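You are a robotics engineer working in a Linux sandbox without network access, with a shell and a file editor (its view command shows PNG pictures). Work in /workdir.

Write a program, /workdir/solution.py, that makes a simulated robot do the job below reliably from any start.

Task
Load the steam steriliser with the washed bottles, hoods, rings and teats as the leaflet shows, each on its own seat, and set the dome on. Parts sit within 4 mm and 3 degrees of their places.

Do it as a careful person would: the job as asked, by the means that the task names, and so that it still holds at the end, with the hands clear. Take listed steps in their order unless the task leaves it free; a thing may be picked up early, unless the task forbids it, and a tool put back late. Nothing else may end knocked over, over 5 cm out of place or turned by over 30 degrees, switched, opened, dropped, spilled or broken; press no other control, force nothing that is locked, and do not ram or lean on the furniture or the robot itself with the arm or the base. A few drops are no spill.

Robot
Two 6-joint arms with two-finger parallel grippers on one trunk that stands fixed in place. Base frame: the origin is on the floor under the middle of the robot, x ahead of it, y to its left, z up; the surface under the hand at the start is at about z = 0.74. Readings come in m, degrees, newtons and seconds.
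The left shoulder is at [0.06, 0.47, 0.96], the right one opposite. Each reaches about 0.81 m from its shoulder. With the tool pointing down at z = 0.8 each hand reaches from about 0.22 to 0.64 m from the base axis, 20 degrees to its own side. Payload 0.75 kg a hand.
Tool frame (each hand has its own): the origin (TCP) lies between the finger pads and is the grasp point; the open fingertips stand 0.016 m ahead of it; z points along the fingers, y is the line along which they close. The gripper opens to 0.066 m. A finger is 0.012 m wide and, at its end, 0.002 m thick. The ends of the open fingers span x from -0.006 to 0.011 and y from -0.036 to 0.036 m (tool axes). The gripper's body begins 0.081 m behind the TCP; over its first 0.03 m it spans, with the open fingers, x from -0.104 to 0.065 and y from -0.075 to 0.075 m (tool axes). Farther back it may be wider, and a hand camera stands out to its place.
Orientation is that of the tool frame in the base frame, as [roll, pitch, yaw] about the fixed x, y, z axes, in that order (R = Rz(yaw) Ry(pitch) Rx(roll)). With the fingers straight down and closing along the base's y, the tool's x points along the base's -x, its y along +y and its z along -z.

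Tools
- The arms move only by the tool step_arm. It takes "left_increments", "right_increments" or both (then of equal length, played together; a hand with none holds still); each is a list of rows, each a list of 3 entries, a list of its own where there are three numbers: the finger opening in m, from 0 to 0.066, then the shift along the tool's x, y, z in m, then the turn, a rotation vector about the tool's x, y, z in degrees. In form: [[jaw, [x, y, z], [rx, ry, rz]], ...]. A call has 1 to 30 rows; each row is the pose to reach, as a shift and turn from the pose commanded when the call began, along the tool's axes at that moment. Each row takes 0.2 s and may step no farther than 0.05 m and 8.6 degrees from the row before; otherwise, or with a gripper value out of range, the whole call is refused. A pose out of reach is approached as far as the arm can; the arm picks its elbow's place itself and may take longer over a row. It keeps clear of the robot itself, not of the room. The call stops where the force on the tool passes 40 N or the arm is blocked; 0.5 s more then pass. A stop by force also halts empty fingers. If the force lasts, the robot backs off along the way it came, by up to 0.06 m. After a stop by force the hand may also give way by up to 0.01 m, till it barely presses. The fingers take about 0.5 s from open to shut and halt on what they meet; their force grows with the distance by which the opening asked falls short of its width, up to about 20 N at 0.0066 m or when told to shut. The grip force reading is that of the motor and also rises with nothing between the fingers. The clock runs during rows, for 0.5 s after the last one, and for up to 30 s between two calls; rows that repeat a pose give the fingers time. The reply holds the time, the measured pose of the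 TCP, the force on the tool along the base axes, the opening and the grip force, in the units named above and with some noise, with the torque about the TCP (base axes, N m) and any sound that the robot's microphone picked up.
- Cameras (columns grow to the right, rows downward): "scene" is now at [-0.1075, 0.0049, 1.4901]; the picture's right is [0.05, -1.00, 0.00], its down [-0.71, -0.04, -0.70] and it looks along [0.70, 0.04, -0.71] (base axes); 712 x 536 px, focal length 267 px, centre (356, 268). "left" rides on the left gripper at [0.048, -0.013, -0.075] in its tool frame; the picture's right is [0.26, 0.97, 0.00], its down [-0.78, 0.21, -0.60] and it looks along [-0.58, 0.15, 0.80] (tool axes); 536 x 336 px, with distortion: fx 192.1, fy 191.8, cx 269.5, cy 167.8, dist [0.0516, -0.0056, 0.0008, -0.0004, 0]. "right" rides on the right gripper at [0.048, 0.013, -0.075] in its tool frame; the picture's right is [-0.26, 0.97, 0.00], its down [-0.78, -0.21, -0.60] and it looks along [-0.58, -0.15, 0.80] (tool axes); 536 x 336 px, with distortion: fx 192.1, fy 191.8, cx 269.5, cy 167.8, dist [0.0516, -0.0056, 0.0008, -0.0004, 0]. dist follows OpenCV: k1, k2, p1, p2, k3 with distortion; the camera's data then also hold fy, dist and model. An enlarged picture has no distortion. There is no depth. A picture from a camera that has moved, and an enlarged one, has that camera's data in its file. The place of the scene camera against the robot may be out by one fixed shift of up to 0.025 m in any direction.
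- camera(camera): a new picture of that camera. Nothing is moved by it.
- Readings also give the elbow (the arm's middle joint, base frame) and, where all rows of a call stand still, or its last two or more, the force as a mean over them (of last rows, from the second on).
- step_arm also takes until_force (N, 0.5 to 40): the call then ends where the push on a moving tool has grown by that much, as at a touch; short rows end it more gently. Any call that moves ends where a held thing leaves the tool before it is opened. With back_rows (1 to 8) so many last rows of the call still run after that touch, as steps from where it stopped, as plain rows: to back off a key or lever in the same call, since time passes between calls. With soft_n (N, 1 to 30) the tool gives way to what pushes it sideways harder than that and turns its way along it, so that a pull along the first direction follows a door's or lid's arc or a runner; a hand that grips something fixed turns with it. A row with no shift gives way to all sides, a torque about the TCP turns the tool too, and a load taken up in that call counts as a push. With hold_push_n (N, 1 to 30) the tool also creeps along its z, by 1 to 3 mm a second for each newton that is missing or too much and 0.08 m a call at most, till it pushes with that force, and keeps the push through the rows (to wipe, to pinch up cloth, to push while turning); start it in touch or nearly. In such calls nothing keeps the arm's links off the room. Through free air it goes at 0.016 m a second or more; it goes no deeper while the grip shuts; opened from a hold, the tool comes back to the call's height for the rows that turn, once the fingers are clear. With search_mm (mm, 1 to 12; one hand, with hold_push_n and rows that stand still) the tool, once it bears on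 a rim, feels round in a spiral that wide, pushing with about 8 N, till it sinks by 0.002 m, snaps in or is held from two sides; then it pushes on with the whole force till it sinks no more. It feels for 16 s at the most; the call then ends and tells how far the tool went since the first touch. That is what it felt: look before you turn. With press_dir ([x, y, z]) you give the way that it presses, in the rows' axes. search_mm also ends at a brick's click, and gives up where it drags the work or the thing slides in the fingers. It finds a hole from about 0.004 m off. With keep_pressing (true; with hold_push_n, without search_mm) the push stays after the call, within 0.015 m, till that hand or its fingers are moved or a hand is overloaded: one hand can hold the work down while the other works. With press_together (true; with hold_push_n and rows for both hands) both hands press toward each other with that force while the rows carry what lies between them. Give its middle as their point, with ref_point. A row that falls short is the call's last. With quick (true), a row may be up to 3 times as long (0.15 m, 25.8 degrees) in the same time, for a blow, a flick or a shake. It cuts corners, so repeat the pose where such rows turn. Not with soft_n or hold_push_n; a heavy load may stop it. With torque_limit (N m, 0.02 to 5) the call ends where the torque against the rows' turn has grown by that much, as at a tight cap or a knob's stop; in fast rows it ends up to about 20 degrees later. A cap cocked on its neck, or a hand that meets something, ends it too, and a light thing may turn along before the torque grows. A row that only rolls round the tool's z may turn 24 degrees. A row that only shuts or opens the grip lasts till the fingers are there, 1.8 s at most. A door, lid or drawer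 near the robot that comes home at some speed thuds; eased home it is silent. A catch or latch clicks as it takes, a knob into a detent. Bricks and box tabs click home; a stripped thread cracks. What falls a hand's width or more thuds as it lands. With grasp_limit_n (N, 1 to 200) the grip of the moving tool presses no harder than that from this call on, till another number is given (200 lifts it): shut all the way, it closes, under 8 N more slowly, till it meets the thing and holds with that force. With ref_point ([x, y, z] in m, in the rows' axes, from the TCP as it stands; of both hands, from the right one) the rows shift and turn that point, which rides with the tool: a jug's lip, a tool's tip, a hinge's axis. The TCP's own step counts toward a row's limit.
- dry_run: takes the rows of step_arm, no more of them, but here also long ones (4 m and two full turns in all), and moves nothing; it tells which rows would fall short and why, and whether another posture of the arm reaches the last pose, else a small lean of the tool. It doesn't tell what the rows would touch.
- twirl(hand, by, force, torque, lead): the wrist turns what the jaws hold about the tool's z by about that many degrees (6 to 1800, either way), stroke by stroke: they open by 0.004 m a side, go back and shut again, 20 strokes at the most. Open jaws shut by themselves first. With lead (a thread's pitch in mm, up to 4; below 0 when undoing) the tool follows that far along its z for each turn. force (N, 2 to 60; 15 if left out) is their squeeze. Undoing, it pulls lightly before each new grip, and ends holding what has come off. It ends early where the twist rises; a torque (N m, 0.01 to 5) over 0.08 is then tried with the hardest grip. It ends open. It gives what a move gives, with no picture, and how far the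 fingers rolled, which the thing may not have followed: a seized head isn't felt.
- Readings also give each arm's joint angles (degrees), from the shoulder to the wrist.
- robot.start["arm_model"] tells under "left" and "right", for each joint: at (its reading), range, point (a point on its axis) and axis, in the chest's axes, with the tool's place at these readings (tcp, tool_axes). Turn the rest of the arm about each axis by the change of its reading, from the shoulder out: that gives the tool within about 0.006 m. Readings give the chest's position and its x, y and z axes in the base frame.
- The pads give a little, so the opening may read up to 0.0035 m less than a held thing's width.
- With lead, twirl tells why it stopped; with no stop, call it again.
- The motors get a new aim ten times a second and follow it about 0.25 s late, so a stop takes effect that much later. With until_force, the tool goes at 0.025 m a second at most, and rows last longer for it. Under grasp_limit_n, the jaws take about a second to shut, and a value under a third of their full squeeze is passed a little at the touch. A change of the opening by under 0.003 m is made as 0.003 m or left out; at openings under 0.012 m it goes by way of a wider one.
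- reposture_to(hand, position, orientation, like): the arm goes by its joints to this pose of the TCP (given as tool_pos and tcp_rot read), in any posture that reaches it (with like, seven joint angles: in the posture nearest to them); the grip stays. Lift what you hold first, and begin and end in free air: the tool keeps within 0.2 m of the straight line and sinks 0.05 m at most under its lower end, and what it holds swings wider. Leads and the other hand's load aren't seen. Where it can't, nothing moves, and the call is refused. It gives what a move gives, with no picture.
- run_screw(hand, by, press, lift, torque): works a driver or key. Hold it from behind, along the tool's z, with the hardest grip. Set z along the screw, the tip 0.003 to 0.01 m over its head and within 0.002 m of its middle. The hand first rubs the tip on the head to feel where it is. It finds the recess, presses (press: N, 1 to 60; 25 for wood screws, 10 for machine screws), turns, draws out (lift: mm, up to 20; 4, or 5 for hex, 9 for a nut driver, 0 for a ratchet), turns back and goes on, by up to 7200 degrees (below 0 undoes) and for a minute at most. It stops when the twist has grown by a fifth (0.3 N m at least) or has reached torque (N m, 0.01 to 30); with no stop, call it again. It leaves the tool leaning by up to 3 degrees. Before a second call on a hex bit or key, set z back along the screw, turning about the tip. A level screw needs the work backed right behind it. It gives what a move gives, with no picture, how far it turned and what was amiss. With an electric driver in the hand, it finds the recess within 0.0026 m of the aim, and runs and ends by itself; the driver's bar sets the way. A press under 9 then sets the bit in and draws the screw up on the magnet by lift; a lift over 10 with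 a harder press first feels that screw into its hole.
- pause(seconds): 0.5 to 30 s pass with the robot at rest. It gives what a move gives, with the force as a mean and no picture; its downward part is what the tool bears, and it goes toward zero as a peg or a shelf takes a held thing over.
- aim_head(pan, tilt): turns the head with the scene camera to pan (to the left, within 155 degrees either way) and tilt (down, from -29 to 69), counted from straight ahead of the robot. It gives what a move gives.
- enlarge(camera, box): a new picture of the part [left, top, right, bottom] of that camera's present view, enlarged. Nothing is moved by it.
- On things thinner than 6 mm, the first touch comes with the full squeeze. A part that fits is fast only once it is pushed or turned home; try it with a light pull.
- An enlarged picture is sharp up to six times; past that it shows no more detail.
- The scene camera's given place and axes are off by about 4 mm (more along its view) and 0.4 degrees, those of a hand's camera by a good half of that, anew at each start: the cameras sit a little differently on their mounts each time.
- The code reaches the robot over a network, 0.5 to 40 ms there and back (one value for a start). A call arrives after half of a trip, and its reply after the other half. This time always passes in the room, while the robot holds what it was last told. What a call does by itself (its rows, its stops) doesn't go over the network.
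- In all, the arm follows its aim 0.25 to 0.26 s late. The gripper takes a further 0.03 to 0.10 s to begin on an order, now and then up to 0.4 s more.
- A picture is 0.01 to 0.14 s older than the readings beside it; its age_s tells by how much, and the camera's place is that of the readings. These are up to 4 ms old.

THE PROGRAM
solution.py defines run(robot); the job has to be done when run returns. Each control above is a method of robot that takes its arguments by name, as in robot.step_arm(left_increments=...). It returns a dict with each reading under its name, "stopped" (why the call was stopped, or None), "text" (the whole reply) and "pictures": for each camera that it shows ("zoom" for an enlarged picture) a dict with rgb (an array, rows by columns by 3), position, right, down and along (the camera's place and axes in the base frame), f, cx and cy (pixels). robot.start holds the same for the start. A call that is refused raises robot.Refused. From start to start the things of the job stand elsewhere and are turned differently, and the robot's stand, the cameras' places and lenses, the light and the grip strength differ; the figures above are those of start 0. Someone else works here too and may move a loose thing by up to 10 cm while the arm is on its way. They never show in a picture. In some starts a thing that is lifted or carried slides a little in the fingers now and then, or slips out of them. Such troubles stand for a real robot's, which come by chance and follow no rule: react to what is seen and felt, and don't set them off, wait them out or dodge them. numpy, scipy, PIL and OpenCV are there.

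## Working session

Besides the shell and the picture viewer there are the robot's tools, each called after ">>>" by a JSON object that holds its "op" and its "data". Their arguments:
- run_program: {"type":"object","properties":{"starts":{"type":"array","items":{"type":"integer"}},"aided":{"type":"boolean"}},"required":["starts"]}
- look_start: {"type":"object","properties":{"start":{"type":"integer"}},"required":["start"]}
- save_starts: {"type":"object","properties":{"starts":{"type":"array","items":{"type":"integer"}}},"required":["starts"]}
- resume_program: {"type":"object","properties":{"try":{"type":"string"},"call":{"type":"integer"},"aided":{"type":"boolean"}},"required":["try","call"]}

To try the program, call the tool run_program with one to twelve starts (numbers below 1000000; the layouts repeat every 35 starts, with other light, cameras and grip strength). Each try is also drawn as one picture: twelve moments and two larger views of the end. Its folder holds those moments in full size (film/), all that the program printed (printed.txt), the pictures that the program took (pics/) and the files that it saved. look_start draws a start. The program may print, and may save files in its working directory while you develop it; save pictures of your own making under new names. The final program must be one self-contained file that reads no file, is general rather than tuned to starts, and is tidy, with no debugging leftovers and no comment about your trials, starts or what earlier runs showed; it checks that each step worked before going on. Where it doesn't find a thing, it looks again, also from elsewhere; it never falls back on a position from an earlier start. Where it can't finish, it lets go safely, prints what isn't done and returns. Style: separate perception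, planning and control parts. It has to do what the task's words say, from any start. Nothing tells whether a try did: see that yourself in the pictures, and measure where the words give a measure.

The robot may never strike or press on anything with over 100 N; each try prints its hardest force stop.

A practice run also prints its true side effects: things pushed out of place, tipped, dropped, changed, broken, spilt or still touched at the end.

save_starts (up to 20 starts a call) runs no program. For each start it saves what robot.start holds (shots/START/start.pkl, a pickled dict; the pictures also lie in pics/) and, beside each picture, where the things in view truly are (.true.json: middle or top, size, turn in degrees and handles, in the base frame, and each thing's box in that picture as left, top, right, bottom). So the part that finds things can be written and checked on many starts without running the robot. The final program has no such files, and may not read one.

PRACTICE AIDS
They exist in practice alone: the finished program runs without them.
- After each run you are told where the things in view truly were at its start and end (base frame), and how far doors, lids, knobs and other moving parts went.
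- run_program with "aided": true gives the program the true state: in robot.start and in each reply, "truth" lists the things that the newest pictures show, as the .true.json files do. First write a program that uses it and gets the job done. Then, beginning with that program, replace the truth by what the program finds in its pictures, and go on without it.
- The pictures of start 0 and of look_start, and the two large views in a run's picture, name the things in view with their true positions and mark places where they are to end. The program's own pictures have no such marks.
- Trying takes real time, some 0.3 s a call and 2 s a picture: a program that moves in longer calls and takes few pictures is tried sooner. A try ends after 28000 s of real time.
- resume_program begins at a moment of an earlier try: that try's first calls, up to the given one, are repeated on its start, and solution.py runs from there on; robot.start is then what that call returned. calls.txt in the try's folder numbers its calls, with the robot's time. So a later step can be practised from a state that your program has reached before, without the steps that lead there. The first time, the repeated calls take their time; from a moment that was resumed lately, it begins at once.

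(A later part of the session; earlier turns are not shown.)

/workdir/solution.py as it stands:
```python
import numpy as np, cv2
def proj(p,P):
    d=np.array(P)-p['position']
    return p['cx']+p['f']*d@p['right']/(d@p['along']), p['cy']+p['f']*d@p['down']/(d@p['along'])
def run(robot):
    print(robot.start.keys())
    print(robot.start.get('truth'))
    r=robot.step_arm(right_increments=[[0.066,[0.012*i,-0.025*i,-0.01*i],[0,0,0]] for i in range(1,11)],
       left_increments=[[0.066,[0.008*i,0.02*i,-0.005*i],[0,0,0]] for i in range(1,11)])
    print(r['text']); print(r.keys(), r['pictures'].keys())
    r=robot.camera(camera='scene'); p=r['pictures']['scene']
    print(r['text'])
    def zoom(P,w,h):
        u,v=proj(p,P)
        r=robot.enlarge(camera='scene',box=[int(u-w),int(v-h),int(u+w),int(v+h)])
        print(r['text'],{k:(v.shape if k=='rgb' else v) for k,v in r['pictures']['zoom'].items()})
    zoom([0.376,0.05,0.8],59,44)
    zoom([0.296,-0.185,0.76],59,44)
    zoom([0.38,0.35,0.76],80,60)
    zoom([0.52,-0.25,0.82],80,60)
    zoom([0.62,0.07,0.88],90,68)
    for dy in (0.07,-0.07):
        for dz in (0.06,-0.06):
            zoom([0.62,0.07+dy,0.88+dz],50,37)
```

```bash
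cd /workdir; ls -R runs/003_start17; head -c 5000 runs/003_start17/printed.txt; cat runs/003_start17/calls.txt
```

```text
runs/003_start17:
calls.txt
film
film.png
pics
printed.txt
solution.py

runs/003_start17/film:
00_0s.png
01_0s.png
02_0s.png
03_3s.png
04_3s.png
05_3s.png
06_3s.png
07_3s.png
08_3s.png
09_3s.png
10_3s.png
11_3s.png

runs/003_start17/pics:
000_left.json
000_left.png
000_right.json
000_right.png
000_scene.json
000_scene.png
002_scene.json
002_scene.png
003_zoom.json
003_zoom.png
004_zoom.json
004_zoom.png
005_zoom.json
005_zoom.png
006_zoom.json
006_zoom.png
007_zoom.json
007_zoom.png
008_zoom.json
008_zoom.png
009_zoom.json
009_zoom.png
010_zoom.json
010_zoom.png
011_zoom.json
011_zoom.png
dict_keys(['stopped', 'text', 'clock', 'left_tool_pos', 'left_tcp_rot', 'left_wrist_force', 'left_torque', 'left_opening', 'left_finger_force', 'left_joint angles', 'left_elbow', 'right_tool_pos', 'right_tcp_rot', 'right_wrist_force', 'right_torque', 'right_opening', 'right_finger_force', 'right_joint angles', 'right_elbow', 'chest position', 'chest axes', 'head pan, tilt', 'truth', 'pictures', 'arm_model'])
[{'name': 'steam steriliser', 'centre': [0.376, 0.05, 0.832], 'size': [0.232, 0.232, 0.185], 'yaw': -90.0, 'tilt': 0, 'foot_top_z': [0.74, 0.925]}, {'name': 'purple washed hood', 'centre': [0.417, 0.468, 0.767], 'size': [0.05, 0.05, 0.047], 'yaw': -87.0, 'tilt': 0, 'foot_top_z': [0.744, 0.791]}, {'name': 'purple washed ring', 'centre': [0.343, 0.463, 0.754], 'size': [0.046, 0.046, 0.02], 'yaw': -87.0, 'tilt': 0, 'foot_top_z': [0.744, 0.764]}, {'name': 'purple washed bottle', 'centre': [0.503, 0.398, 0.79], 'size': [0.053, 0.053, 0.092], 'yaw': 93.0, 'tilt': 180, 'foot_top_z': [0.744, 0.836]}, {'name': 'amber teat', 'centre': [0.275, 0.46, 0.765], 'size': [0.037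, 0.037, 0.042], 'yaw': -87.0, 'tilt': 0, 'foot_top_z': [0.744, 0.786]}, {'name': 'purple washed hood', 'centre': [0.421, 0.394, 0.767], 'size': [0.05, 0.05, 0.047], 'yaw': -87.0, 'tilt': 0, 'foot_top_z': [0.744, 0.791]}, {'name': 'purple washed ring', 'centre': [0.347, 0.39, 0.754], 'size': [0.046, 0.046, 0.02], 'yaw': -87.0, 'tilt': 0, 'foot_top_z': [0.744, 0.764]}, {'name': 'amber teat', 'centre': [0.279, 0.386, 0.765], 'size': [0.037, 0.037, 0.042], 'yaw': -87.0, 'tilt': 0, 'foot_top_z': [0.744, 0.786]}, {'name': 'purple washed bottle', 'centre': [0.498, 0.472, 0.79], 'size': [0.053, 0.053, 0.092], 'yaw': 93.0, 'tilt': 180, 'foot_top_z': [0.744, 0.836]}, {'name': 'purple washed bottle', 'centre': [0.507, 0.324, 0.79], 'size': [0.053, 0.053, 0.092], 'yaw': 93.0, 'tilt': 180, 'foot_top_z': [0.744, 0.836]}, {'name': 'purple washed hood', 'centre': [0.425, 0.32, 0.767], 'size': [0.05, 0.05, 0.047], 'yaw': -87.0, 'tilt': 0, 'foot_top_z': [0.744, 0.791]}, {'name': 'purple washed ring', 'centre': [0.351, 0.316, 0.754], 'size': [0.046, 0.046, 0.02], 'yaw': -87.0, 'tilt': 0, 'foot_top_z': [0.744, 0.764]}, {'name': 'upper rack', 'centre': [0.296, -0.185, 0.762], 'size': [0.18, 0.18, 0.045], 'yaw': -90.0, 'tilt': 0, 'foot_top_z': [0.74, 0.785]}, {'name': 'amber teat', 'centre': [0.283, 0.312, 0.765], 'size': [0.037, 0.037, 0.042], 'yaw': -87.0, 'tilt': 0, 'foot_top_z': [0.744, 0.786]}, {'name': 'purple washed bottle', 'centre': [0.511, 0.251, 0.79], 'size': [0.053, 0.053, 0.092], 'yaw': 93.0, 'tilt': 180, 'foot_top_z': [0.744, 0.836]}, {'name': 'purple washed hood', 'centre': [0.429, 0.246, 0.767], 'size': [0.05, 0.05, 0.047], 'yaw': -87.0, 'tilt': 0, 'foot_top_z': [0.744, 0.791]}]
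clock: 2.5
left_tool_pos: [0.2969, 0.5191, 1.1023]
left_tcp_rot: [-179.7, -0.9, -180.0]
left_wrist_force: [1.0, 0.4, -1.7]
left_torque: [-0.05, -0.17, -0.02]
left_opening: 0.066
left_finger_force: 0.0
left_joint angles: [-11.8, -21.0, 0.0, 103.2, 0.1, 98.8, -11.8]
left_elbow: [0.009, 0.459, 1.261]
right_tool_pos: [0.1632, -0.3137, 1.1743]
right_tcp_rot: [-179.9, 0.0, -179.7]
right_wrist_force: [0.6, 3.6, 3.9]
right_torque: [0.13, -0.16, 0.0]
right_opening: 0.066
right_finger_force: 0.1
right_joint angles: [56.6, -27.7, 0.0, 94.0, -0.1, 113.9, 56.3]
right_elbow: [0.012, -0.5429, 1.2532]
left joints allow a turn about the tool's z of: [160.0, -180.0]
right joints allow a turn about the tool's z of: [120.0, -230.0]
chest position: [-0.0002, 0.0001, 0.96]
chest axes: [[1.0, 0.0, 0.0], [0.0, 1.0, 0.0], [0.0, 0.0, 1.0]]
head pan, tilt: [3.4, 46.7]
dict_keys(['stopped', 'text', 'clock', 'left_tool_pos', 'left_tcp_rot', 'left_wrist_force', 'left_torque', 'left_opening', 'left_finger_force', 'left_joint angles', 'left_elbow', 'right_tool_pos', 'right_tcp_rot', 'right_wrist_force', 'right_torque', 'right_opening', 'right_finger_force', 'right_joint angles', 'right_elbow', "left joints allow a turn about the tool's z of", "right joints allow a turn about the tool's z of", 'chest position', 'chest axes', 'head pan, tilt', 'truth', 'pictures']) dict_keys([])
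taken
6.03 times; it has an f, cx and cy of its own {'position': array([-0.1093,  0.0058,  1.4876]), 'right': array([ 0.0595, -0.9982,  0.    ]), 'down': array([-0.7259, -0.0433, -0.6864]), 'along': array([ 0.6852,  0.0409, -0.7272]), 'f': 2131.5, 'cx': 398.2, 'cy': -27.7, 'age_s': 0.124, 'rgb': (536, 712, 3)}
6.03 times; it has an f, cx and cy of its own {'position': array([-0.1092,  0.0059,  1.4876]), 'right': array([ 0.0595, -0.9982,  0.    ]), 'down': array([-0.7259, -0.0433, -0.6864]), 'along': array([ 0.6852,  0.0409, -0.7272]), 'f': 2131.5, 'cx': -211.2, 'cy': -299.2, 'age_s': 0.12, 'rgb': (536, 712, 3)}
4.45 times; it has an f, cx and cy of its own {'position': array([-0.1092,  0.0059,  1.4876]), 'right': array([ 0.0595, -0.9982,  0.    ]), 'down': array([-0.7259, -0.0433, -0.6864]), 'along': array([ 0.6852,  0.0409, -0.7272]),1 2.5 s step_arm
2 2.6 s camera
3 2.6 s enlarge
4 2.6 s enlarge
5 2.6 s enlarge
6 2.7 s enlarge
7 2.7 s enlarge
8 2.8 s enlarge
9 2.8 s enlarge
10 2.8 s enlarge
11 2.8 s enlarge
```

View /workdir/runs/003_start17/film.png

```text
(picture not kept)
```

```bash
cd /workdir; python3 -c "
import cv2,numpy as np
r=lambda i: cv2.imread(f'runs/003_start17/pics/{i:03d}_zoom.png')
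cv2.imwrite('pics/z1.png',np.vstack([np.hstack([r(3),r(4)]),np.hstack([r(5),r(6)])]))
cv2.imwrite('pics/z2.png',np.vstack([np.hstack([r(8),r(10)]),np.hstack([r(9),r(11)])]))
"
```

```text
(no output)
```

View /workdir/pics/z1.png

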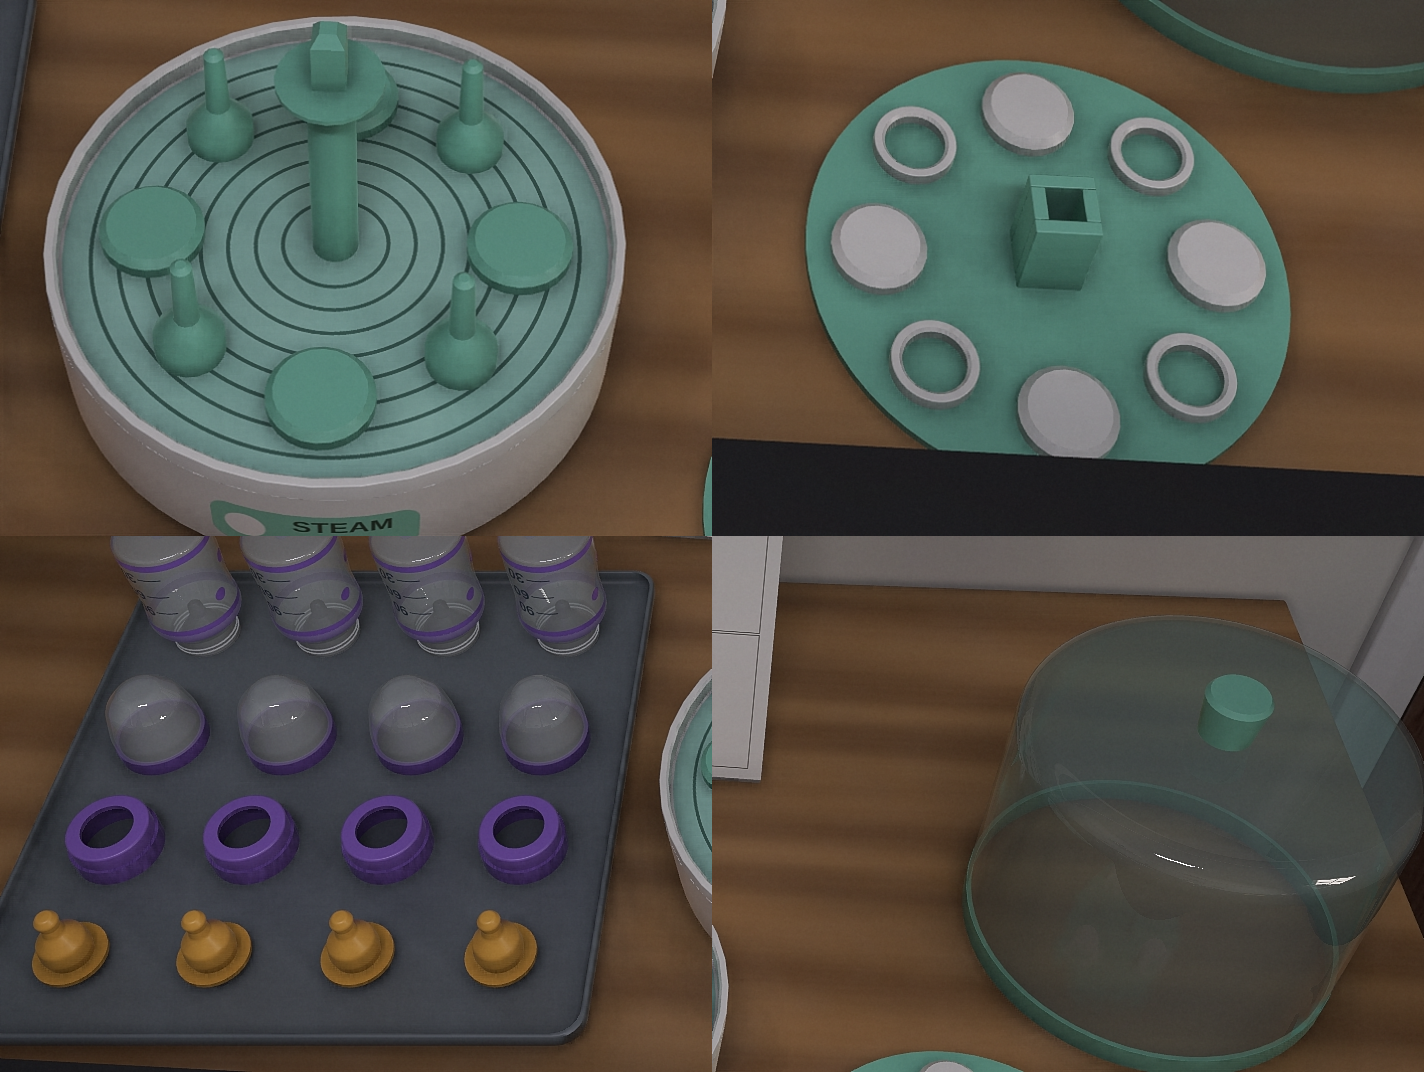

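View /workdir/pics/z2.png

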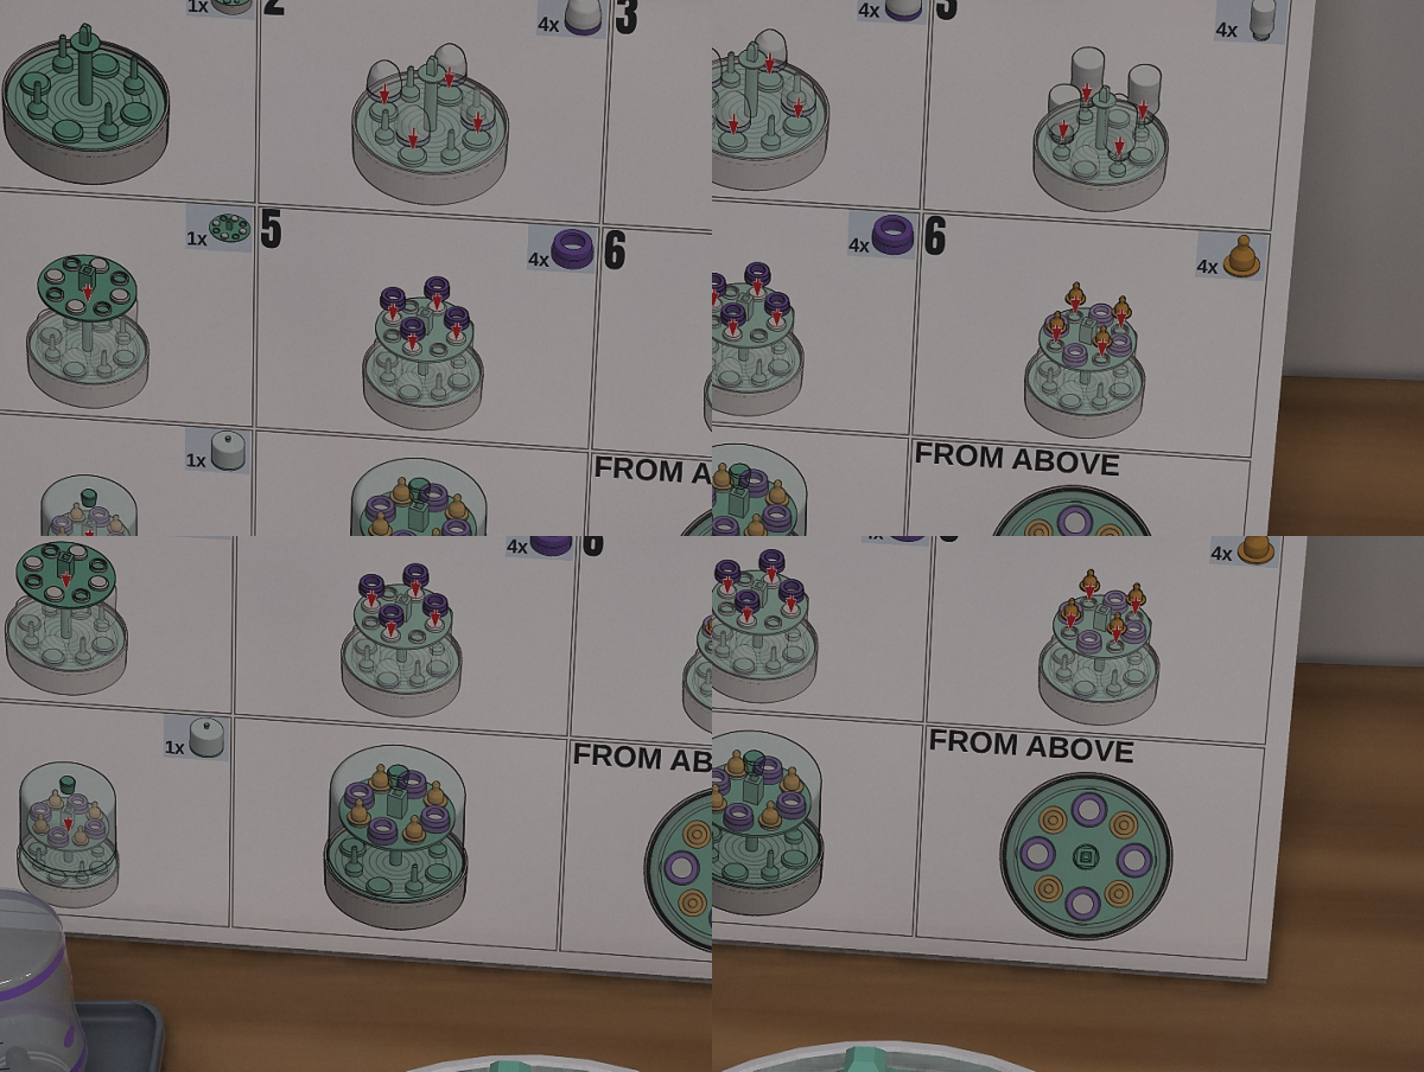

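```bash
mkdir -p /workdir/dev; cd /workdir; cat > dev/base.py <<'EOF'
import numpy as np, cv2, pickle, os
from scipy.spatial.transform import Rotation as Rot
np.set_printoptions(precision=4,suppress=True,linewidth=160)
def rpy(a): return Rot.from_euler('xyz',a,degrees=True).as_matrix()
def rv(v): return Rot.from_rotvec(v,degrees=True).as_matrix()
def logR(R): return Rot.from_matrix(R).as_rotvec(degrees=True)
DOWN=np.diag([-1.,1,-1])
def toolR(yaw,tilt,flip=False):
    R=rv([0,0,yaw])@rv([0,-tilt,0])@DOWN
    return R@rv([0,0,180]) if flip else R
class Bot:
    def __init__(s,robot):
        s.r=robot; s.last=robot.start; s.log=[]
        s.jaw={'left':0.066,'right':0.066}
        s.cmd={h:s.pose(h) for h in ('left','right')}
    def pose(s,h): return np.array(s.last[h+'_tool_pos']),rpy(s.last[h+'_tcp_rot'])
    def note(s,tag,r):
        s.log.append((tag,{k:v for k,v in r.items() if k!='text'},{h:s.cmd[h] for h in s.cmd}))
    def move(s,h,p,R=None,jaw=None,speed=0.03,turn=6,hold=1,**kw):
        p0,R0=s.cmd[h]
        if R is None: R=R0
        p=np.array(p,float)
        if jaw is not None: s.jaw[h]=jaw
        d=R0.T@(p-p0); w=logR(R0.T@R)
        n=int(max(1,np.ceil(np.linalg.norm(d)/speed),np.ceil(np.linalg.norm(w)/turn)))
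        if n+hold>30:
            s.move(h,p0+R0@d/2,R0@rv(w/2),None,speed,turn,0); return s.move(h,p,R,None,speed,turn,hold,**kw)
        rows=[[s.jaw[h],list(d*min(i,n)/n),list(w*min(i,n)/n)] for i in range(1,n+1+hold)]
        r=s.r.step_arm(**{h+'_increments':rows},**kw); s.last=r; s.cmd[h]=(p,R)
        if r['stopped']: print('STOP',r['stopped'])
        s.note('move',r)
        return r
    def show(s,h,tag=''):
        p,R=s.pose(h); pc,Rc=s.cmd[h]
        print(tag,'t',s.last['clock'],'p',p,'err mm',np.round((p-pc)*1000,1),'deg',np.round(logR(R@Rc.T),1),'F',s.last[h+'_wrist_force'],'q',s.last[h+'_joint angles'],'jaw',s.last[h+'_opening'],s.last[h+'_finger_force'])
    def cam(s,c):
        r=s.r.camera(camera=c); s.note(('cam',c,s.last),r); return r['pictures'][c]
    def zoom(s,c,box):
        r=s.r.enlarge(camera=c,box=[int(b) for b in box]); s.note(('zoom',c,s.last),r); return r['pictures']['zoom']
    def zoomat(s,P,w):
        u,v=proj(s.scene,P); return s.zoom('scene',[u-w,v-w*.753,u+w,v+w*.753])
    def save(s,name): pickle.dump(s.log,open(name,'wb'))
def proj(p,P):
    d=np.array(P)-p['position']
    return p['cx']+p['f']*d@p['right']/(d@p['along']), p['cy']+p['f']*d@p['down']/(d@p['along'])
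EOF
cat > dev/e1.py <<'EOF'
def run(robot):
    b=Bot(robot); b.scene=robot.start['pictures']['scene']
    print(os.getcwd())
    b.move('left',[0.3,0.52,1.1]); b.show('left')
    P=[0.22,-0.08,1.08]
    for yaw,tilt in [(0,0),(90,0),(90,60),(90,-30)]:
        b.move('right',P,toolR(yaw,tilt)); b.show('right',(yaw,tilt))
        b.zoomat(np.array(P)-0.06*toolR(yaw,tilt)[:,2],130)
    b.move('right',P,toolR(0,0))
    b.move('right',P,toolR(0,0),jaw=0.0,hold=4); b.show('right')
    b.zoomat(np.array(P)+[0,0,.06],130)
    b.cam('right')
    z=b.zoom('right',[0,0,536,336]); print({k:(v.shape if k=='rgb' else v) for k,v in z.items()})
    z=b.zoom('right',[200,60,340,200]); print({k:(v.shape if k=='rgb' else v) for k,v in z.items()})
    b.move('right',[0.2,-0.35,1.1],jaw=0.066)
    # tracking
    h='left'
    P=np.array([0.376,0.05,0.97]); R=toolR(-50,0)
    b.move(h,P,R); b.show(h)
    b.cam(h)
    for ax in range(3):
        for d in [1,2,3,4,6,8,7,6,5,4,2,0]:
            Q=P.copy(); Q[ax]+=d/1000
            b.move(h,Q,hold=0); b.show(h,(ax,d))
    r=robot.pause(seconds=2); b.last=r; b.show(h)
    print(r['text'])
    b.save('log.pkl')
EOF
cat dev/base.py dev/e1.py > solution.py
```

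```text
(no output)
```

>>> {"op": "run_program", "data": {"starts": [17], "aided": true}}

```text
start 17: the program ran to its end; ended at 55 s after 55 calls; force stops 0; side effects: none; picture: runs/004_start17/film.png
truly, at the start (base frame, m): steam steriliser middle [0.376, 0.05, 0.832], turned -90.0 degrees; purple washed hood middle [0.417, 0.468, 0.767], turned -87.0 degrees; purple washed ring middle [0.343, 0.463, 0.754], turned -87.0 degrees; purple washed bottle middle [0.503, 0.398, 0.79], turned 93.0 degrees; amber teat middle [0.275, 0.46, 0.765], turned -87.0 degrees; purple washed hood middle [0.421, 0.394, 0.767], turned -87.0 degrees; purple washed ring middle [0.347, 0.39, 0.754], turned -87.0 degrees; amber teat middle [0.279, 0.386, 0.765], turned -87.0 degrees; purple washed bottle middle [0.498, 0.472, 0.79], turned 93.0 degrees; purple washed bottle middle [0.507, 0.324, 0.79], turned 93.0 degrees; purple washed hood middle [0.425, 0.32, 0.767], turned -87.0 degrees; purple washed ring middle [0.351, 0.316, 0.754], turned -87.0 degrees; upper rack middle [0.296, -0.185, 0.762], turned -90.0 degrees; amber teat middle [0.283, 0.312, 0.765], turned -87.0 degrees; purple washed bottle middle [0.511, 0.251, 0.79], turned 93.0 degrees; purple washed hood middle [0.429, 0.246, 0.767], turned -87.0 degrees
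truly, at the end (base frame, m): steam steriliser middle [0.376, 0.05, 0.832], turned -90.0 degrees; purple washed hood middle [0.417, 0.468, 0.767], turned -87.0 degrees; purple washed ring middle [0.343, 0.463, 0.754], turned -87.0 degrees; purple washed bottle middle [0.503, 0.398, 0.79], turned 93.0 degrees; amber teat middle [0.275, 0.46, 0.765], turned -87.0 degrees; purple washed hood middle [0.421, 0.394, 0.767], turned -87.0 degrees; purple washed ring middle [0.347, 0.39, 0.754], turned -87.0 degrees; amber teat middle [0.279, 0.386, 0.765], turned -87.0 degrees; purple washed bottle middle [0.498, 0.472, 0.79], turned 93.0 degrees; purple washed bottle middle [0.507, 0.324, 0.79], turned 93.0 degrees; purple washed hood middle [0.425, 0.32, 0.767], turned -87.0 degrees; purple washed ring middle [0.351, 0.316, 0.754], turned -87.0 degrees; upper rack middle [0.296, -0.185, 0.762], turned -90.0 degrees; amber teat middle [0.283, 0.312, 0.765], turned -87.0 degrees; purple washed bottle middle [0.511, 0.251, 0.79], turned 93.0 degrees; purple washed hood middle [0.429, 0.246, 0.767], turned -87.0 degrees
715] err mm [ 2.5  1.  -1.5] deg [ 0.4 -0.3 -0.1] F [-2.6, 2.8, -0.9] q [52.9, 36.6, 0.0, 52.3, -0.5, 91.3, 2.7] jaw 0.066 0.1
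(2, 4) t 47.0 p [0.3782 0.0514 0.9715] err mm [ 2.2  1.4 -2.5] deg [ 0.6 -0.2 -0.1] F [-4.1, 6.1, -2.0] q [52.9, 36.6, 0.0, 52.3, -0.5, 91.5, 2.7] jaw 0.066 0.1
(2, 6) t 47.7 p [0.3783 0.0511 0.9752] err mm [ 2.3  1.1 -0.8] deg [ 0.4 -0.3 -0.1] F [-6.1, 8.7, -2.4] q [52.9, 36.6, 0.0, 51.5, -0.5, 92.0, 2.7] jaw 0.066 0.0
(2, 8) t 48.5 p [0.378  0.0508 0.9768] err mm [ 2.   0.8 -1.2] deg [ 0.4 -0.3 -0.1] F [-5.7, 8.0, -3.0] q [53.0, 36.7, 0.0, 51.1, -0.5, 92.4, 2.8] jaw 0.066 0.1
(2, 7) t 49.2 p [0.3779 0.0508 0.9768] err mm [ 1.9  0.8 -0.2] deg [ 0.4 -0.3 -0.1] F [-3.6, 5.1, -1.9] q [53.0, 36.7, 0.0, 51.1, -0.5, 92.4, 2.8] jaw 0.066 0.1
(2, 6) t 49.9 p [0.3783 0.0504 0.9767] err mm [2.3 0.4 0.7] deg [ 0.3 -0.4 -0.1] F [-1.9, 0.5, 1.5] q [53.0, 36.7, 0.0, 51.1, -0.5, 92.2, 2.8] jaw 0.066 0.0
(2, 5) t 50.6 p [0.3786 0.05   0.9765] err mm [2.6 0.  1.5] deg [ 0.2 -0.5 -0.1] F [1.6, -1.3, 2.8] q [53.0, 36.7, 0.0, 51.1, -0.5, 92.1, 2.8] jaw 0.066 0.0
(2, 4) t 51.4 p [0.3786 0.0499 0.9759] err mm [ 2.6 -0.1  1.9] deg [ 0.2 -0.5 -0.1] F [1.8, -2.1, 3.1] q [53.0, 36.7, 0.0, 51.2, -0.5, 92.0, 2.8] jaw 0.066 0.1
(2, 2) t 52.1 p [0.3784 0.05   0.9731] err mm [2.4 0.  1.1] deg [ 0.2 -0.4 -0.1] F [1.7, -2.8, 1.8] q [53.0, 36.7, 0.0, 51.8, -0.5, 91.5, 2.8] jaw 0.066 0.0
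(2, 0) t 52.8 p [0.3784 0.05   0.9705] err mm [2.4 0.  0.5] deg [ 0.3 -0.4 -0.1] F [1.6, -2.4, 2.5] q [53.0, 36.7, 0.0, 52.3, -0.5, 91.0, 2.8] jaw 0.066 0.0
 t 55.3 p [0.3783 0.0501 0.97  ] err mm [2.3 0.1 0. ] deg [ 0.3 -0.4 -0.1] F [0.9, -1.6, 1.7] q [53.0, 36.7, 0.0, 52.3, -0.5, 91.0, 2.8] jaw 0.066 0.0
clock: 55.3
left_tool_pos: [0.3783, 0.0501, 0.97]
left_tcp_rot: [179.5, 0.0, 129.9]
left_wrist_force: [0.9, -1.6, 1.7]
left_mean force: [1.67, -2.51, 2.45]
left_torque: [0.09, 0.07, -0.01]
left_opening: 0.066
left_finger_force: 0.0
left_joint angles: [53.0, 36.7, 0.0, 52.3, -0.5, 91.0, 2.8]
left_elbow: [0.1969, 0.2888, 1.1649]
right_tool_pos: [0.1997, -0.3518, 1.0661]
right_tcp_rot: [172.4, 0.1, 180.0]
right_wrist_force: [1.1, 1.5, 0.6]
right_mean force: [0.94, 0.79, -0.02]
right_torque: [0.0, -0.06, 0.03]
right_opening: 0.0656
right_finger_force: 0.0
right_joint angles: [33.3, -36.8, 0.0, 121.4, 6.3, 91.1, 33.6]
right_elbow: [-0.05, -0.5419, 1.236]
chest position: [-0.0002, 0.0001, 0.96]
chest axes: [[1.0, 0.0, 0.0], [0.0, 1.0, 0.0], [0.0, 0.0, 1.0]]
head pan, tilt: [3.4, 46.7]
```

```bash
cd /workdir; ls runs/004_start17 runs/004_start17/pics; cut -c1-260 runs/004_start17/printed.txt | head -38; python3 -c "
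import cv2,numpy as np,glob
f=sorted(glob.glob('runs/004_start17/pics/*_zoom.png'))
r=lambda i: (255*(cv2.imread(f[i])/255.)**0.55).astype('uint8')
cv2.imwrite('pics/z1.png',np.vstack([np.hstack([r(0),r(1)]),np.hstack([r(2),r(3)])]))
"
```

```text
runs/004_start17:
calls.txt
film
film.png
log.pkl
pics
printed.txt
solution.py

runs/004_start17/pics:
000_left.json
000_left.png
000_right.json
000_right.png
000_scene.json
000_scene.png
003_zoom.json
003_zoom.png
006_zoom.json
006_zoom.png
008_zoom.json
008_zoom.png
011_zoom.json
011_zoom.png
015_zoom.json
015_zoom.png
016_right.json
016_right.png
017_zoom.json
017_zoom.png
018_zoom.json
018_zoom.png
022_left.json
022_left.png
/workdir/runs/004_start17
 t 2.4 p [0.3007 0.5196 1.0975] err mm [ 0.7 -0.4 -2.5] deg [-0.7  0.   0. ] F [2.1, 0.4, -0.2] q [-11.7, -20.5, 0.0, 103.7, 0.1, 97.7, -11.8] jaw 0.066 0.0
(0, 0) t 3.7 p [ 0.2214 -0.0787  1.0753] err mm [ 1.4  1.3 -4.7] deg [-0.9  0.3  0.1] F [2.9, 8.1, 3.3] q [67.6, 13.7, 0.0, 69.1, -0.1, 98.2, 67.5] jaw 0.066 0.0
(90, 0) t 7.4 p [ 0.2211 -0.0782  1.0756] err mm [ 1.1  1.8 -4.4] deg [-0.5 -0.   0. ] F [2.0, 4.0, -0.5] q [67.7, 13.4, 0.0, 69.5, -0.2, 97.6, -22.3] jaw 0.066 0.0
(90, 60) t 10.2 p [ 0.2201 -0.0793  1.0777] err mm [ 0.1  0.7 -2.3] deg [-0.3  0.2  0.4] F [2.8, 4.6, 1.1] q [53.5, -14.2, 0.0, 121.0, 61.3, 36.2, -76.5] jaw 0.066 0.1
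(90, -30) t 13.8 p [ 0.2205 -0.0822  1.08  ] err mm [ 0.5 -2.2  0. ] deg [ 7.3 -0.2 -0.3] F [-3.4, -9.5, -5.0] q [71.0, 29.9, 0.0, 45.9, -9.0, 125.5, -22.5] jaw 0.066 0.0
 t 19.6 p [ 0.2211 -0.0806  1.074 ] err mm [ 1.1 -0.6 -6. ] deg [ 6.3 -0.  -0.2] F [2.3, 5.7, 0.7] q [66.3, 8.3, 0.0, 77.0, 2.6, 88.9, 66.5] jaw 0.0 22.5
{'position': array([ 0.1739, -0.076 ,  1.1497]), 'right': array([0.258 , 0.9603, 0.1066]), 'down': array([ 0.7749, -0.2715,  0.5708]), 'along': array([ 0.577 , -0.0646, -0.8142]), 'f': 195.9, 'cx': 268.9, 'cy': 166.0, 'age_s': 0.139, 'rgb': (332, 536, 3)}
{'position': array([ 0.1739, -0.076 ,  1.1497]), 'right': array([0.258 , 0.9603, 0.1066]), 'down': array([ 0.7749, -0.2715,  0.5708]), 'along': array([ 0.577 , -0.0646, -0.8142]), 'f': 459.7, 'cx': 266.7, 'cy': 254.7, 'age_s': 0.125, 'rgb': (332, 536, 3)}
 t 26.6 p [0.3769 0.0502 0.9683] err mm [ 0.9  0.2 -1.7] deg [ 0.7 -0.1  0.1] F [-6.5, 7.3, -2.7] q [53.1, 36.9, 0.0, 52.3, -0.5, 91.4, 3.2] jaw 0.066 0.0
(0, 1) t 27.3 p [0.3774 0.0498 0.9697] err mm [ 0.4 -0.2 -0.3] deg [ 0.7 -0.1 -0. ] F [-5.5, 8.3, -2.2] q [53.1, 37.1, 0.0, 51.7, -0.5, 91.7, 3.1] jaw 0.066 0.1
(0, 2) t 28.1 p [0.3775 0.0498 0.9698] err mm [-0.5 -0.2 -0.2] deg [ 0.7 -0.1 -0. ] F [-5.6, 8.0, -2.1] q [53.1, 37.1, 0.0, 51.7, -0.5, 91.7, 3.1] jaw 0.066 0.0
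(0, 3) t 28.8 p [0.3786 0.05   0.9695] err mm [-0.4  0.  -0.5] deg [ 0.7 -0.1 -0. ] F [-6.1, 7.6, -2.6] q [53.0, 37.3, 0.0, 51.5, -0.5, 91.8, 2.9] jaw 0.066 0.0
(0, 4) t 29.5 p [0.3788 0.05   0.9696] err mm [-1.2  0.  -0.4] deg [ 0.7 -0.1 -0. ] F [-5.1, 7.4, -2.9] q [53.0, 37.3, 0.0, 51.4, -0.5, 91.8, 2.9] jaw 0.066 0.1
(0, 6) t 30.2 p [0.3811 0.0506 0.9694] err mm [-0.9  0.6 -0.6] deg [ 0.7 -0.1 -0. ] F [-6.4, 9.0, -2.4] q [52.8, 37.6, 0.0, 50.9, -0.5, 92.0, 2.7] jaw 0.066 0.0
(0, 8) t 31.0 p [0.3825 0.0498 0.9694] err mm [-1.5 -0.2 -0.6] deg [ 0.6 -0.1 -0.1] F [-6.5, 7.7, -2.8] q [52.7, 38.0, 0.0, 50.2, -0.5, 92.3, 2.6] jaw 0.066 0.0
(0, 7) t 31.7 p [0.3828 0.0499 0.9694] err mm [-0.2 -0.1 -0.6] deg [ 0.6 -0.1 -0.1] F [-5.9, 8.2, -2.3] q [52.7, 38.0, 0.0, 50.2, -0.5, 92.3, 2.5] jaw 0.066 0.1
(0, 6) t 32.4 p [0.3829 0.0499 0.9694] err mm [ 0.9 -0.1 -0.6] deg [ 0.6 -0.1 -0. ] F [-1.5, 1.0, 0.1] q [52.7, 38.0, 0.0, 50.2, -0.5, 92.3, 2.5] jaw 0.066 0.0
(0, 5) t 33.1 p [0.3829 0.0499 0.9693] err mm [ 1.9 -0.1 -0.7] deg [ 0.6 -0.1 -0.1] F [-0.8, 0.8, 0.7] q [52.7, 38.0, 0.0, 50.2, -0.5, 92.3, 2.5] jaw 0.066 0.0
(0, 4) t 33.9 p [0.3828 0.0499 0.9692] err mm [ 2.8 -0.1 -0.8] deg [ 0.6 -0.1 -0.1] F [2.5, -2.8, 2.3] q [52.7, 38.0, 0.0, 50.2, -0.5, 92.3, 2.5] jaw 0.066 0.0
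(0, 2) t 34.7 p [0.3809 0.0499 0.9658] err mm [ 2.9 -0.1 -4.2] deg [ 0.9  0.1 -0.1] F [4.3, -4.2, 3.1] q [52.8, 38.0, 0.0, 50.8, -0.5, 92.0, 2.7] jaw 0.066 0.0
(0, 0) t 35.4 p [0.3786 0.0496 0.9598] err mm [  2.6  -0.4 -10.2] deg [ 1.2  0.3 -0.2] F [6.9, -8.2, 2.3] q [53.0, 38.0, 0.0, 52.1, -0.5, 91.1, 2.8] jaw 0.066 0.0
(1, 1) t 36.1 p [0.378  0.0504 0.9582] err mm [  2.   -0.6 -11.8] deg [ 1.5  0.4 -0.2] F [7.5, -10.9, 1.2] q [53.0, 38.0, 0.0, 52.4, -0.5, 91.1, 2.8] jaw 0.066 0.1
(1, 2) t 36.9 p [0.3776 0.0509 0.9586] err mm [  1.6  -1.1 -11.4] deg [ 1.5  0.4 -0.2] F [8.6, -11.0, 1.1] q [53.0, 37.8, 0.0, 52.7, -0.5, 91.0, 2.8] jaw 0.066 0.1
(1, 3) t 37.6 p [0.3773 0.0515 0.9577] err mm [  1.3  -1.5 -12.3] deg [ 1.5  0.4 -0.2] F [7.8, -9.8, 1.3] q [53.0, 37.6, 0.0, 53.1, -0.5, 90.7, 2.8] jaw 0.066 0.1
(1, 4) t 38.3 p [0.3764 0.0522 0.9581] err mm [  0.4  -1.8 -11.9] deg [ 1.4  0.4 -0.2] F [7.2, -9.8, 1.4] q [53.0, 37.2, 0.0, 53.7, -0.5, 90.5, 2.8] jaw 0.066 0.0
(1, 6) t 39.0 p [0.3766 0.0548 0.9578] err mm [  0.6  -1.2 -12.2] deg [ 1.5  0.4 -0.1] F [7.6, -9.4, 1.5] q [52.9, 36.8, 0.0, 54.6, -0.5, 90.1, 2.7] jaw 0.066 0.1
(1, 8) t 39.8 p [0.3766 0.0572 0.9582] err mm [  0.6  -0.8 -11.8] deg [ 1.5  0.4 -0.1] F [7.1, -9.6, 2.3] q [52.7, 36.3, 0.0, 55.4, -0.5, 89.8, 2.6] jaw 0.066 0.1
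(1, 7) t 40.5 p [0.3767 0.0573 0.9584] err mm [  0.7   0.3 -11.6] deg [ 1.5  0.4 -0.1] F [0.7, -0.8, -1.5] q [52.7, 36.2, 0.0, 55.4, -0.5, 89.8, 2.6] jaw 0.066 0.1
(1, 6) t 41.2 p [0.3767 0.0573 0.9587] err mm [  0.7   1.3 -11.3] deg [ 1.4  0.4 -0.1] F [-1.0, 1.7, -2.6] q [52.7, 36.2, 0.0, 55.4, -0.5, 89.8, 2.6] jaw 0.066 0.0
(1, 5) t 41.9 p [0.3772 0.0564 0.961 ] err mm [ 1.2  1.4 -9. ] deg [ 1.2  0.3 -0.1] F [-2.1, 3.6, -3.6] q [52.7, 36.2, 0.0, 55.0, -0.5, 90.0, 2.5] jaw 0.066 0.0
(1, 4) t 42.7 p [0.3776 0.0555 0.9638] err mm [ 1.6  1.5 -6.2] deg [ 0.9  0.1 -0.1] F [-3.2, 3.8, -3.2] q [52.7, 36.2, 0.0, 54.5, -0.5, 90.2, 2.5] jaw 0.066 0.1
(1, 2) t 43.4 p [0.377  0.0534 0.9667] err mm [ 1.   1.4 -3.3] deg [ 0.7 -0.1 -0.2] F [-3.5, 5.7, -2.4] q [52.9, 36.2, 0.0, 53.9, -0.5, 90.4, 2.7] jaw 0.066 0.0
(1, 0) t 44.1 p [0.3779 0.0523 0.9693] err mm [ 1.9  2.3 -0.7] deg [ 0.4 -0.3 -0.1] F [-5.1, 7.7, -2.5] q [52.9, 36.2, 0.0, 53.4, -0.5, 90.6, 2.7] jaw 0.066 0.0
(2, 1) t 44.8 p [0.3781 0.0516 0.9704] err mm [ 2.1  1.6 -0.6] deg [ 0.4 -0.3 -0.1] F [-5.8, 8.4, -2.6] q [52.9, 36.4, 0.0, 52.7, -0.5, 91.0, 2.7] jaw 0.066 0.1
(2, 2) t 45.5 p [0.3785 0.0511 0.9714] err mm [ 2.5  1.1 -0.6] deg [ 0.4 -0.3 -0.1] F [-6.5, 7.5, -2.3] q [52.9, 36.6, 0.0, 52.3, -0.5, 91.3, 2.7] jaw 0.066 0.0
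(2, 3) t 46.3 p [0.3785 0.051  0.9715] err mm [ 2.5  1.  -1.5] deg [ 0.4 -0.3 -0.1] F [-2.6, 2.8, -0.9] q [52.9, 36.6, 0.0, 52.3, -0.5, 91.3, 2.7] jaw 0.066 0.1
(2, 4) t 47.0 p [0.3782 0.0514 0.9715] err mm [ 2.2  1.4 -2.5] deg [ 0.6 -0.2 -0.1] F [-4.1, 6.1, -2.0] q [52.9, 36.6, 0.0, 52.3, -0.5, 91.5, 2.7] jaw 0.066 0.1
```

View /workdir/pics/z1.png

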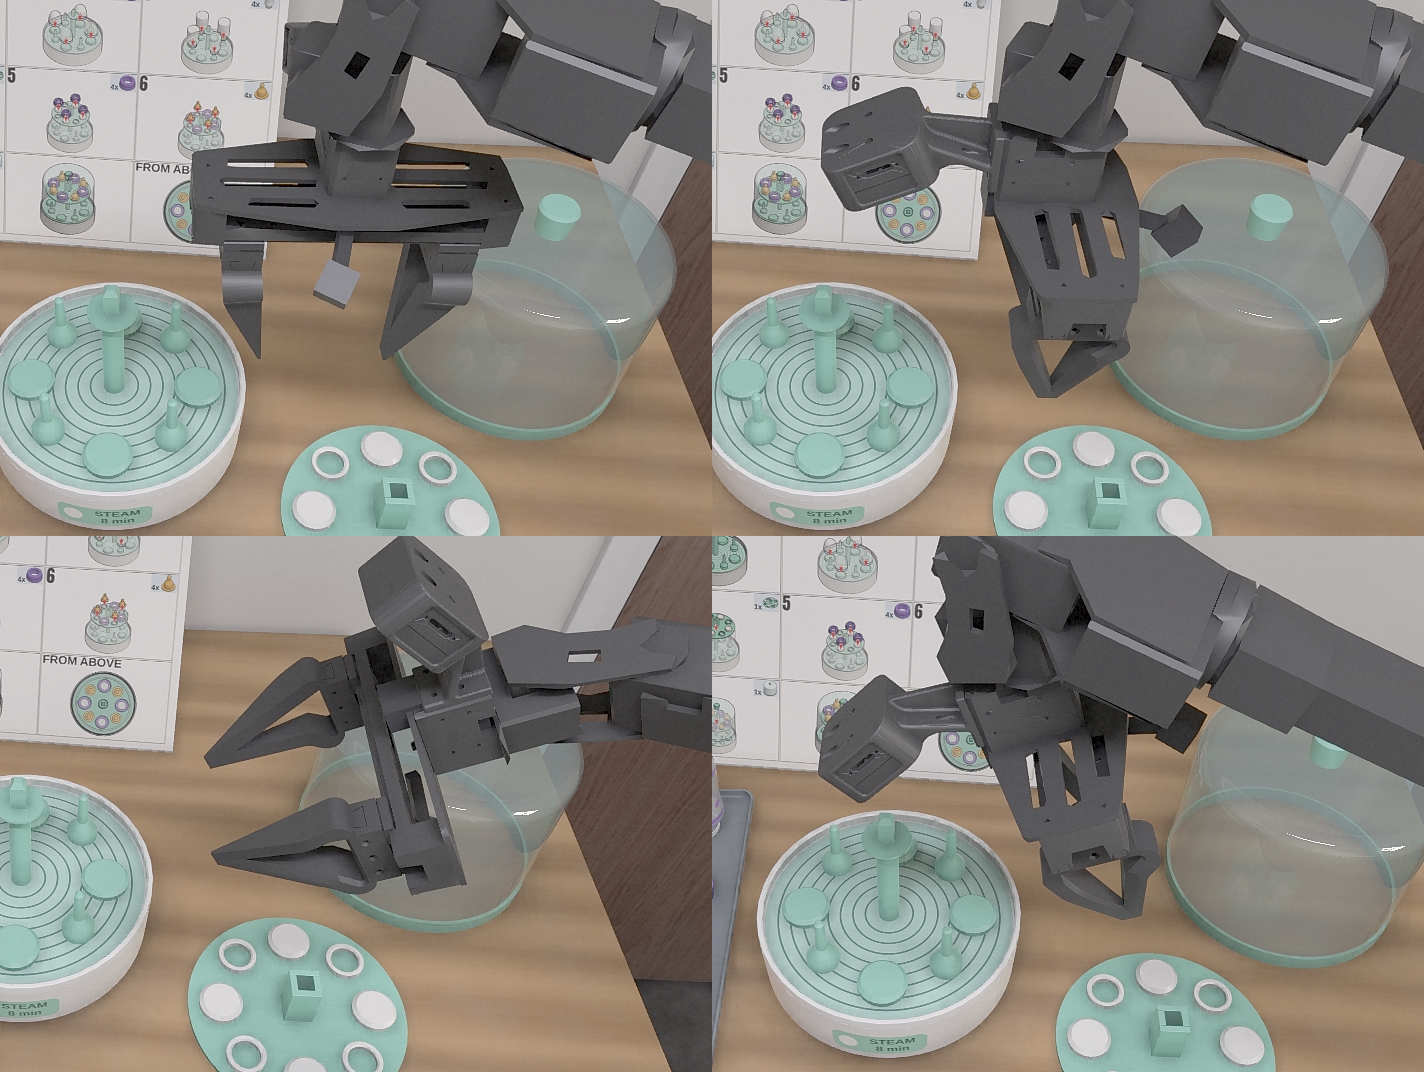

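```bash
cd /workdir; python3 -c "
import cv2,numpy as np,glob
r=lambda n: cv2.resize((255*(cv2.imread('runs/004_start17/pics/'+n+'.png')/255.)**0.6).astype('uint8'),(804,504),interpolation=cv2.INTER_CUBIC)
cv2.imwrite('pics/z1.png',np.vstack([np.hstack([r('016_right'),r('017_zoom')]),np.hstack([r('018_zoom'),r('022_left')])]))
"
```

```text
(no output)
```

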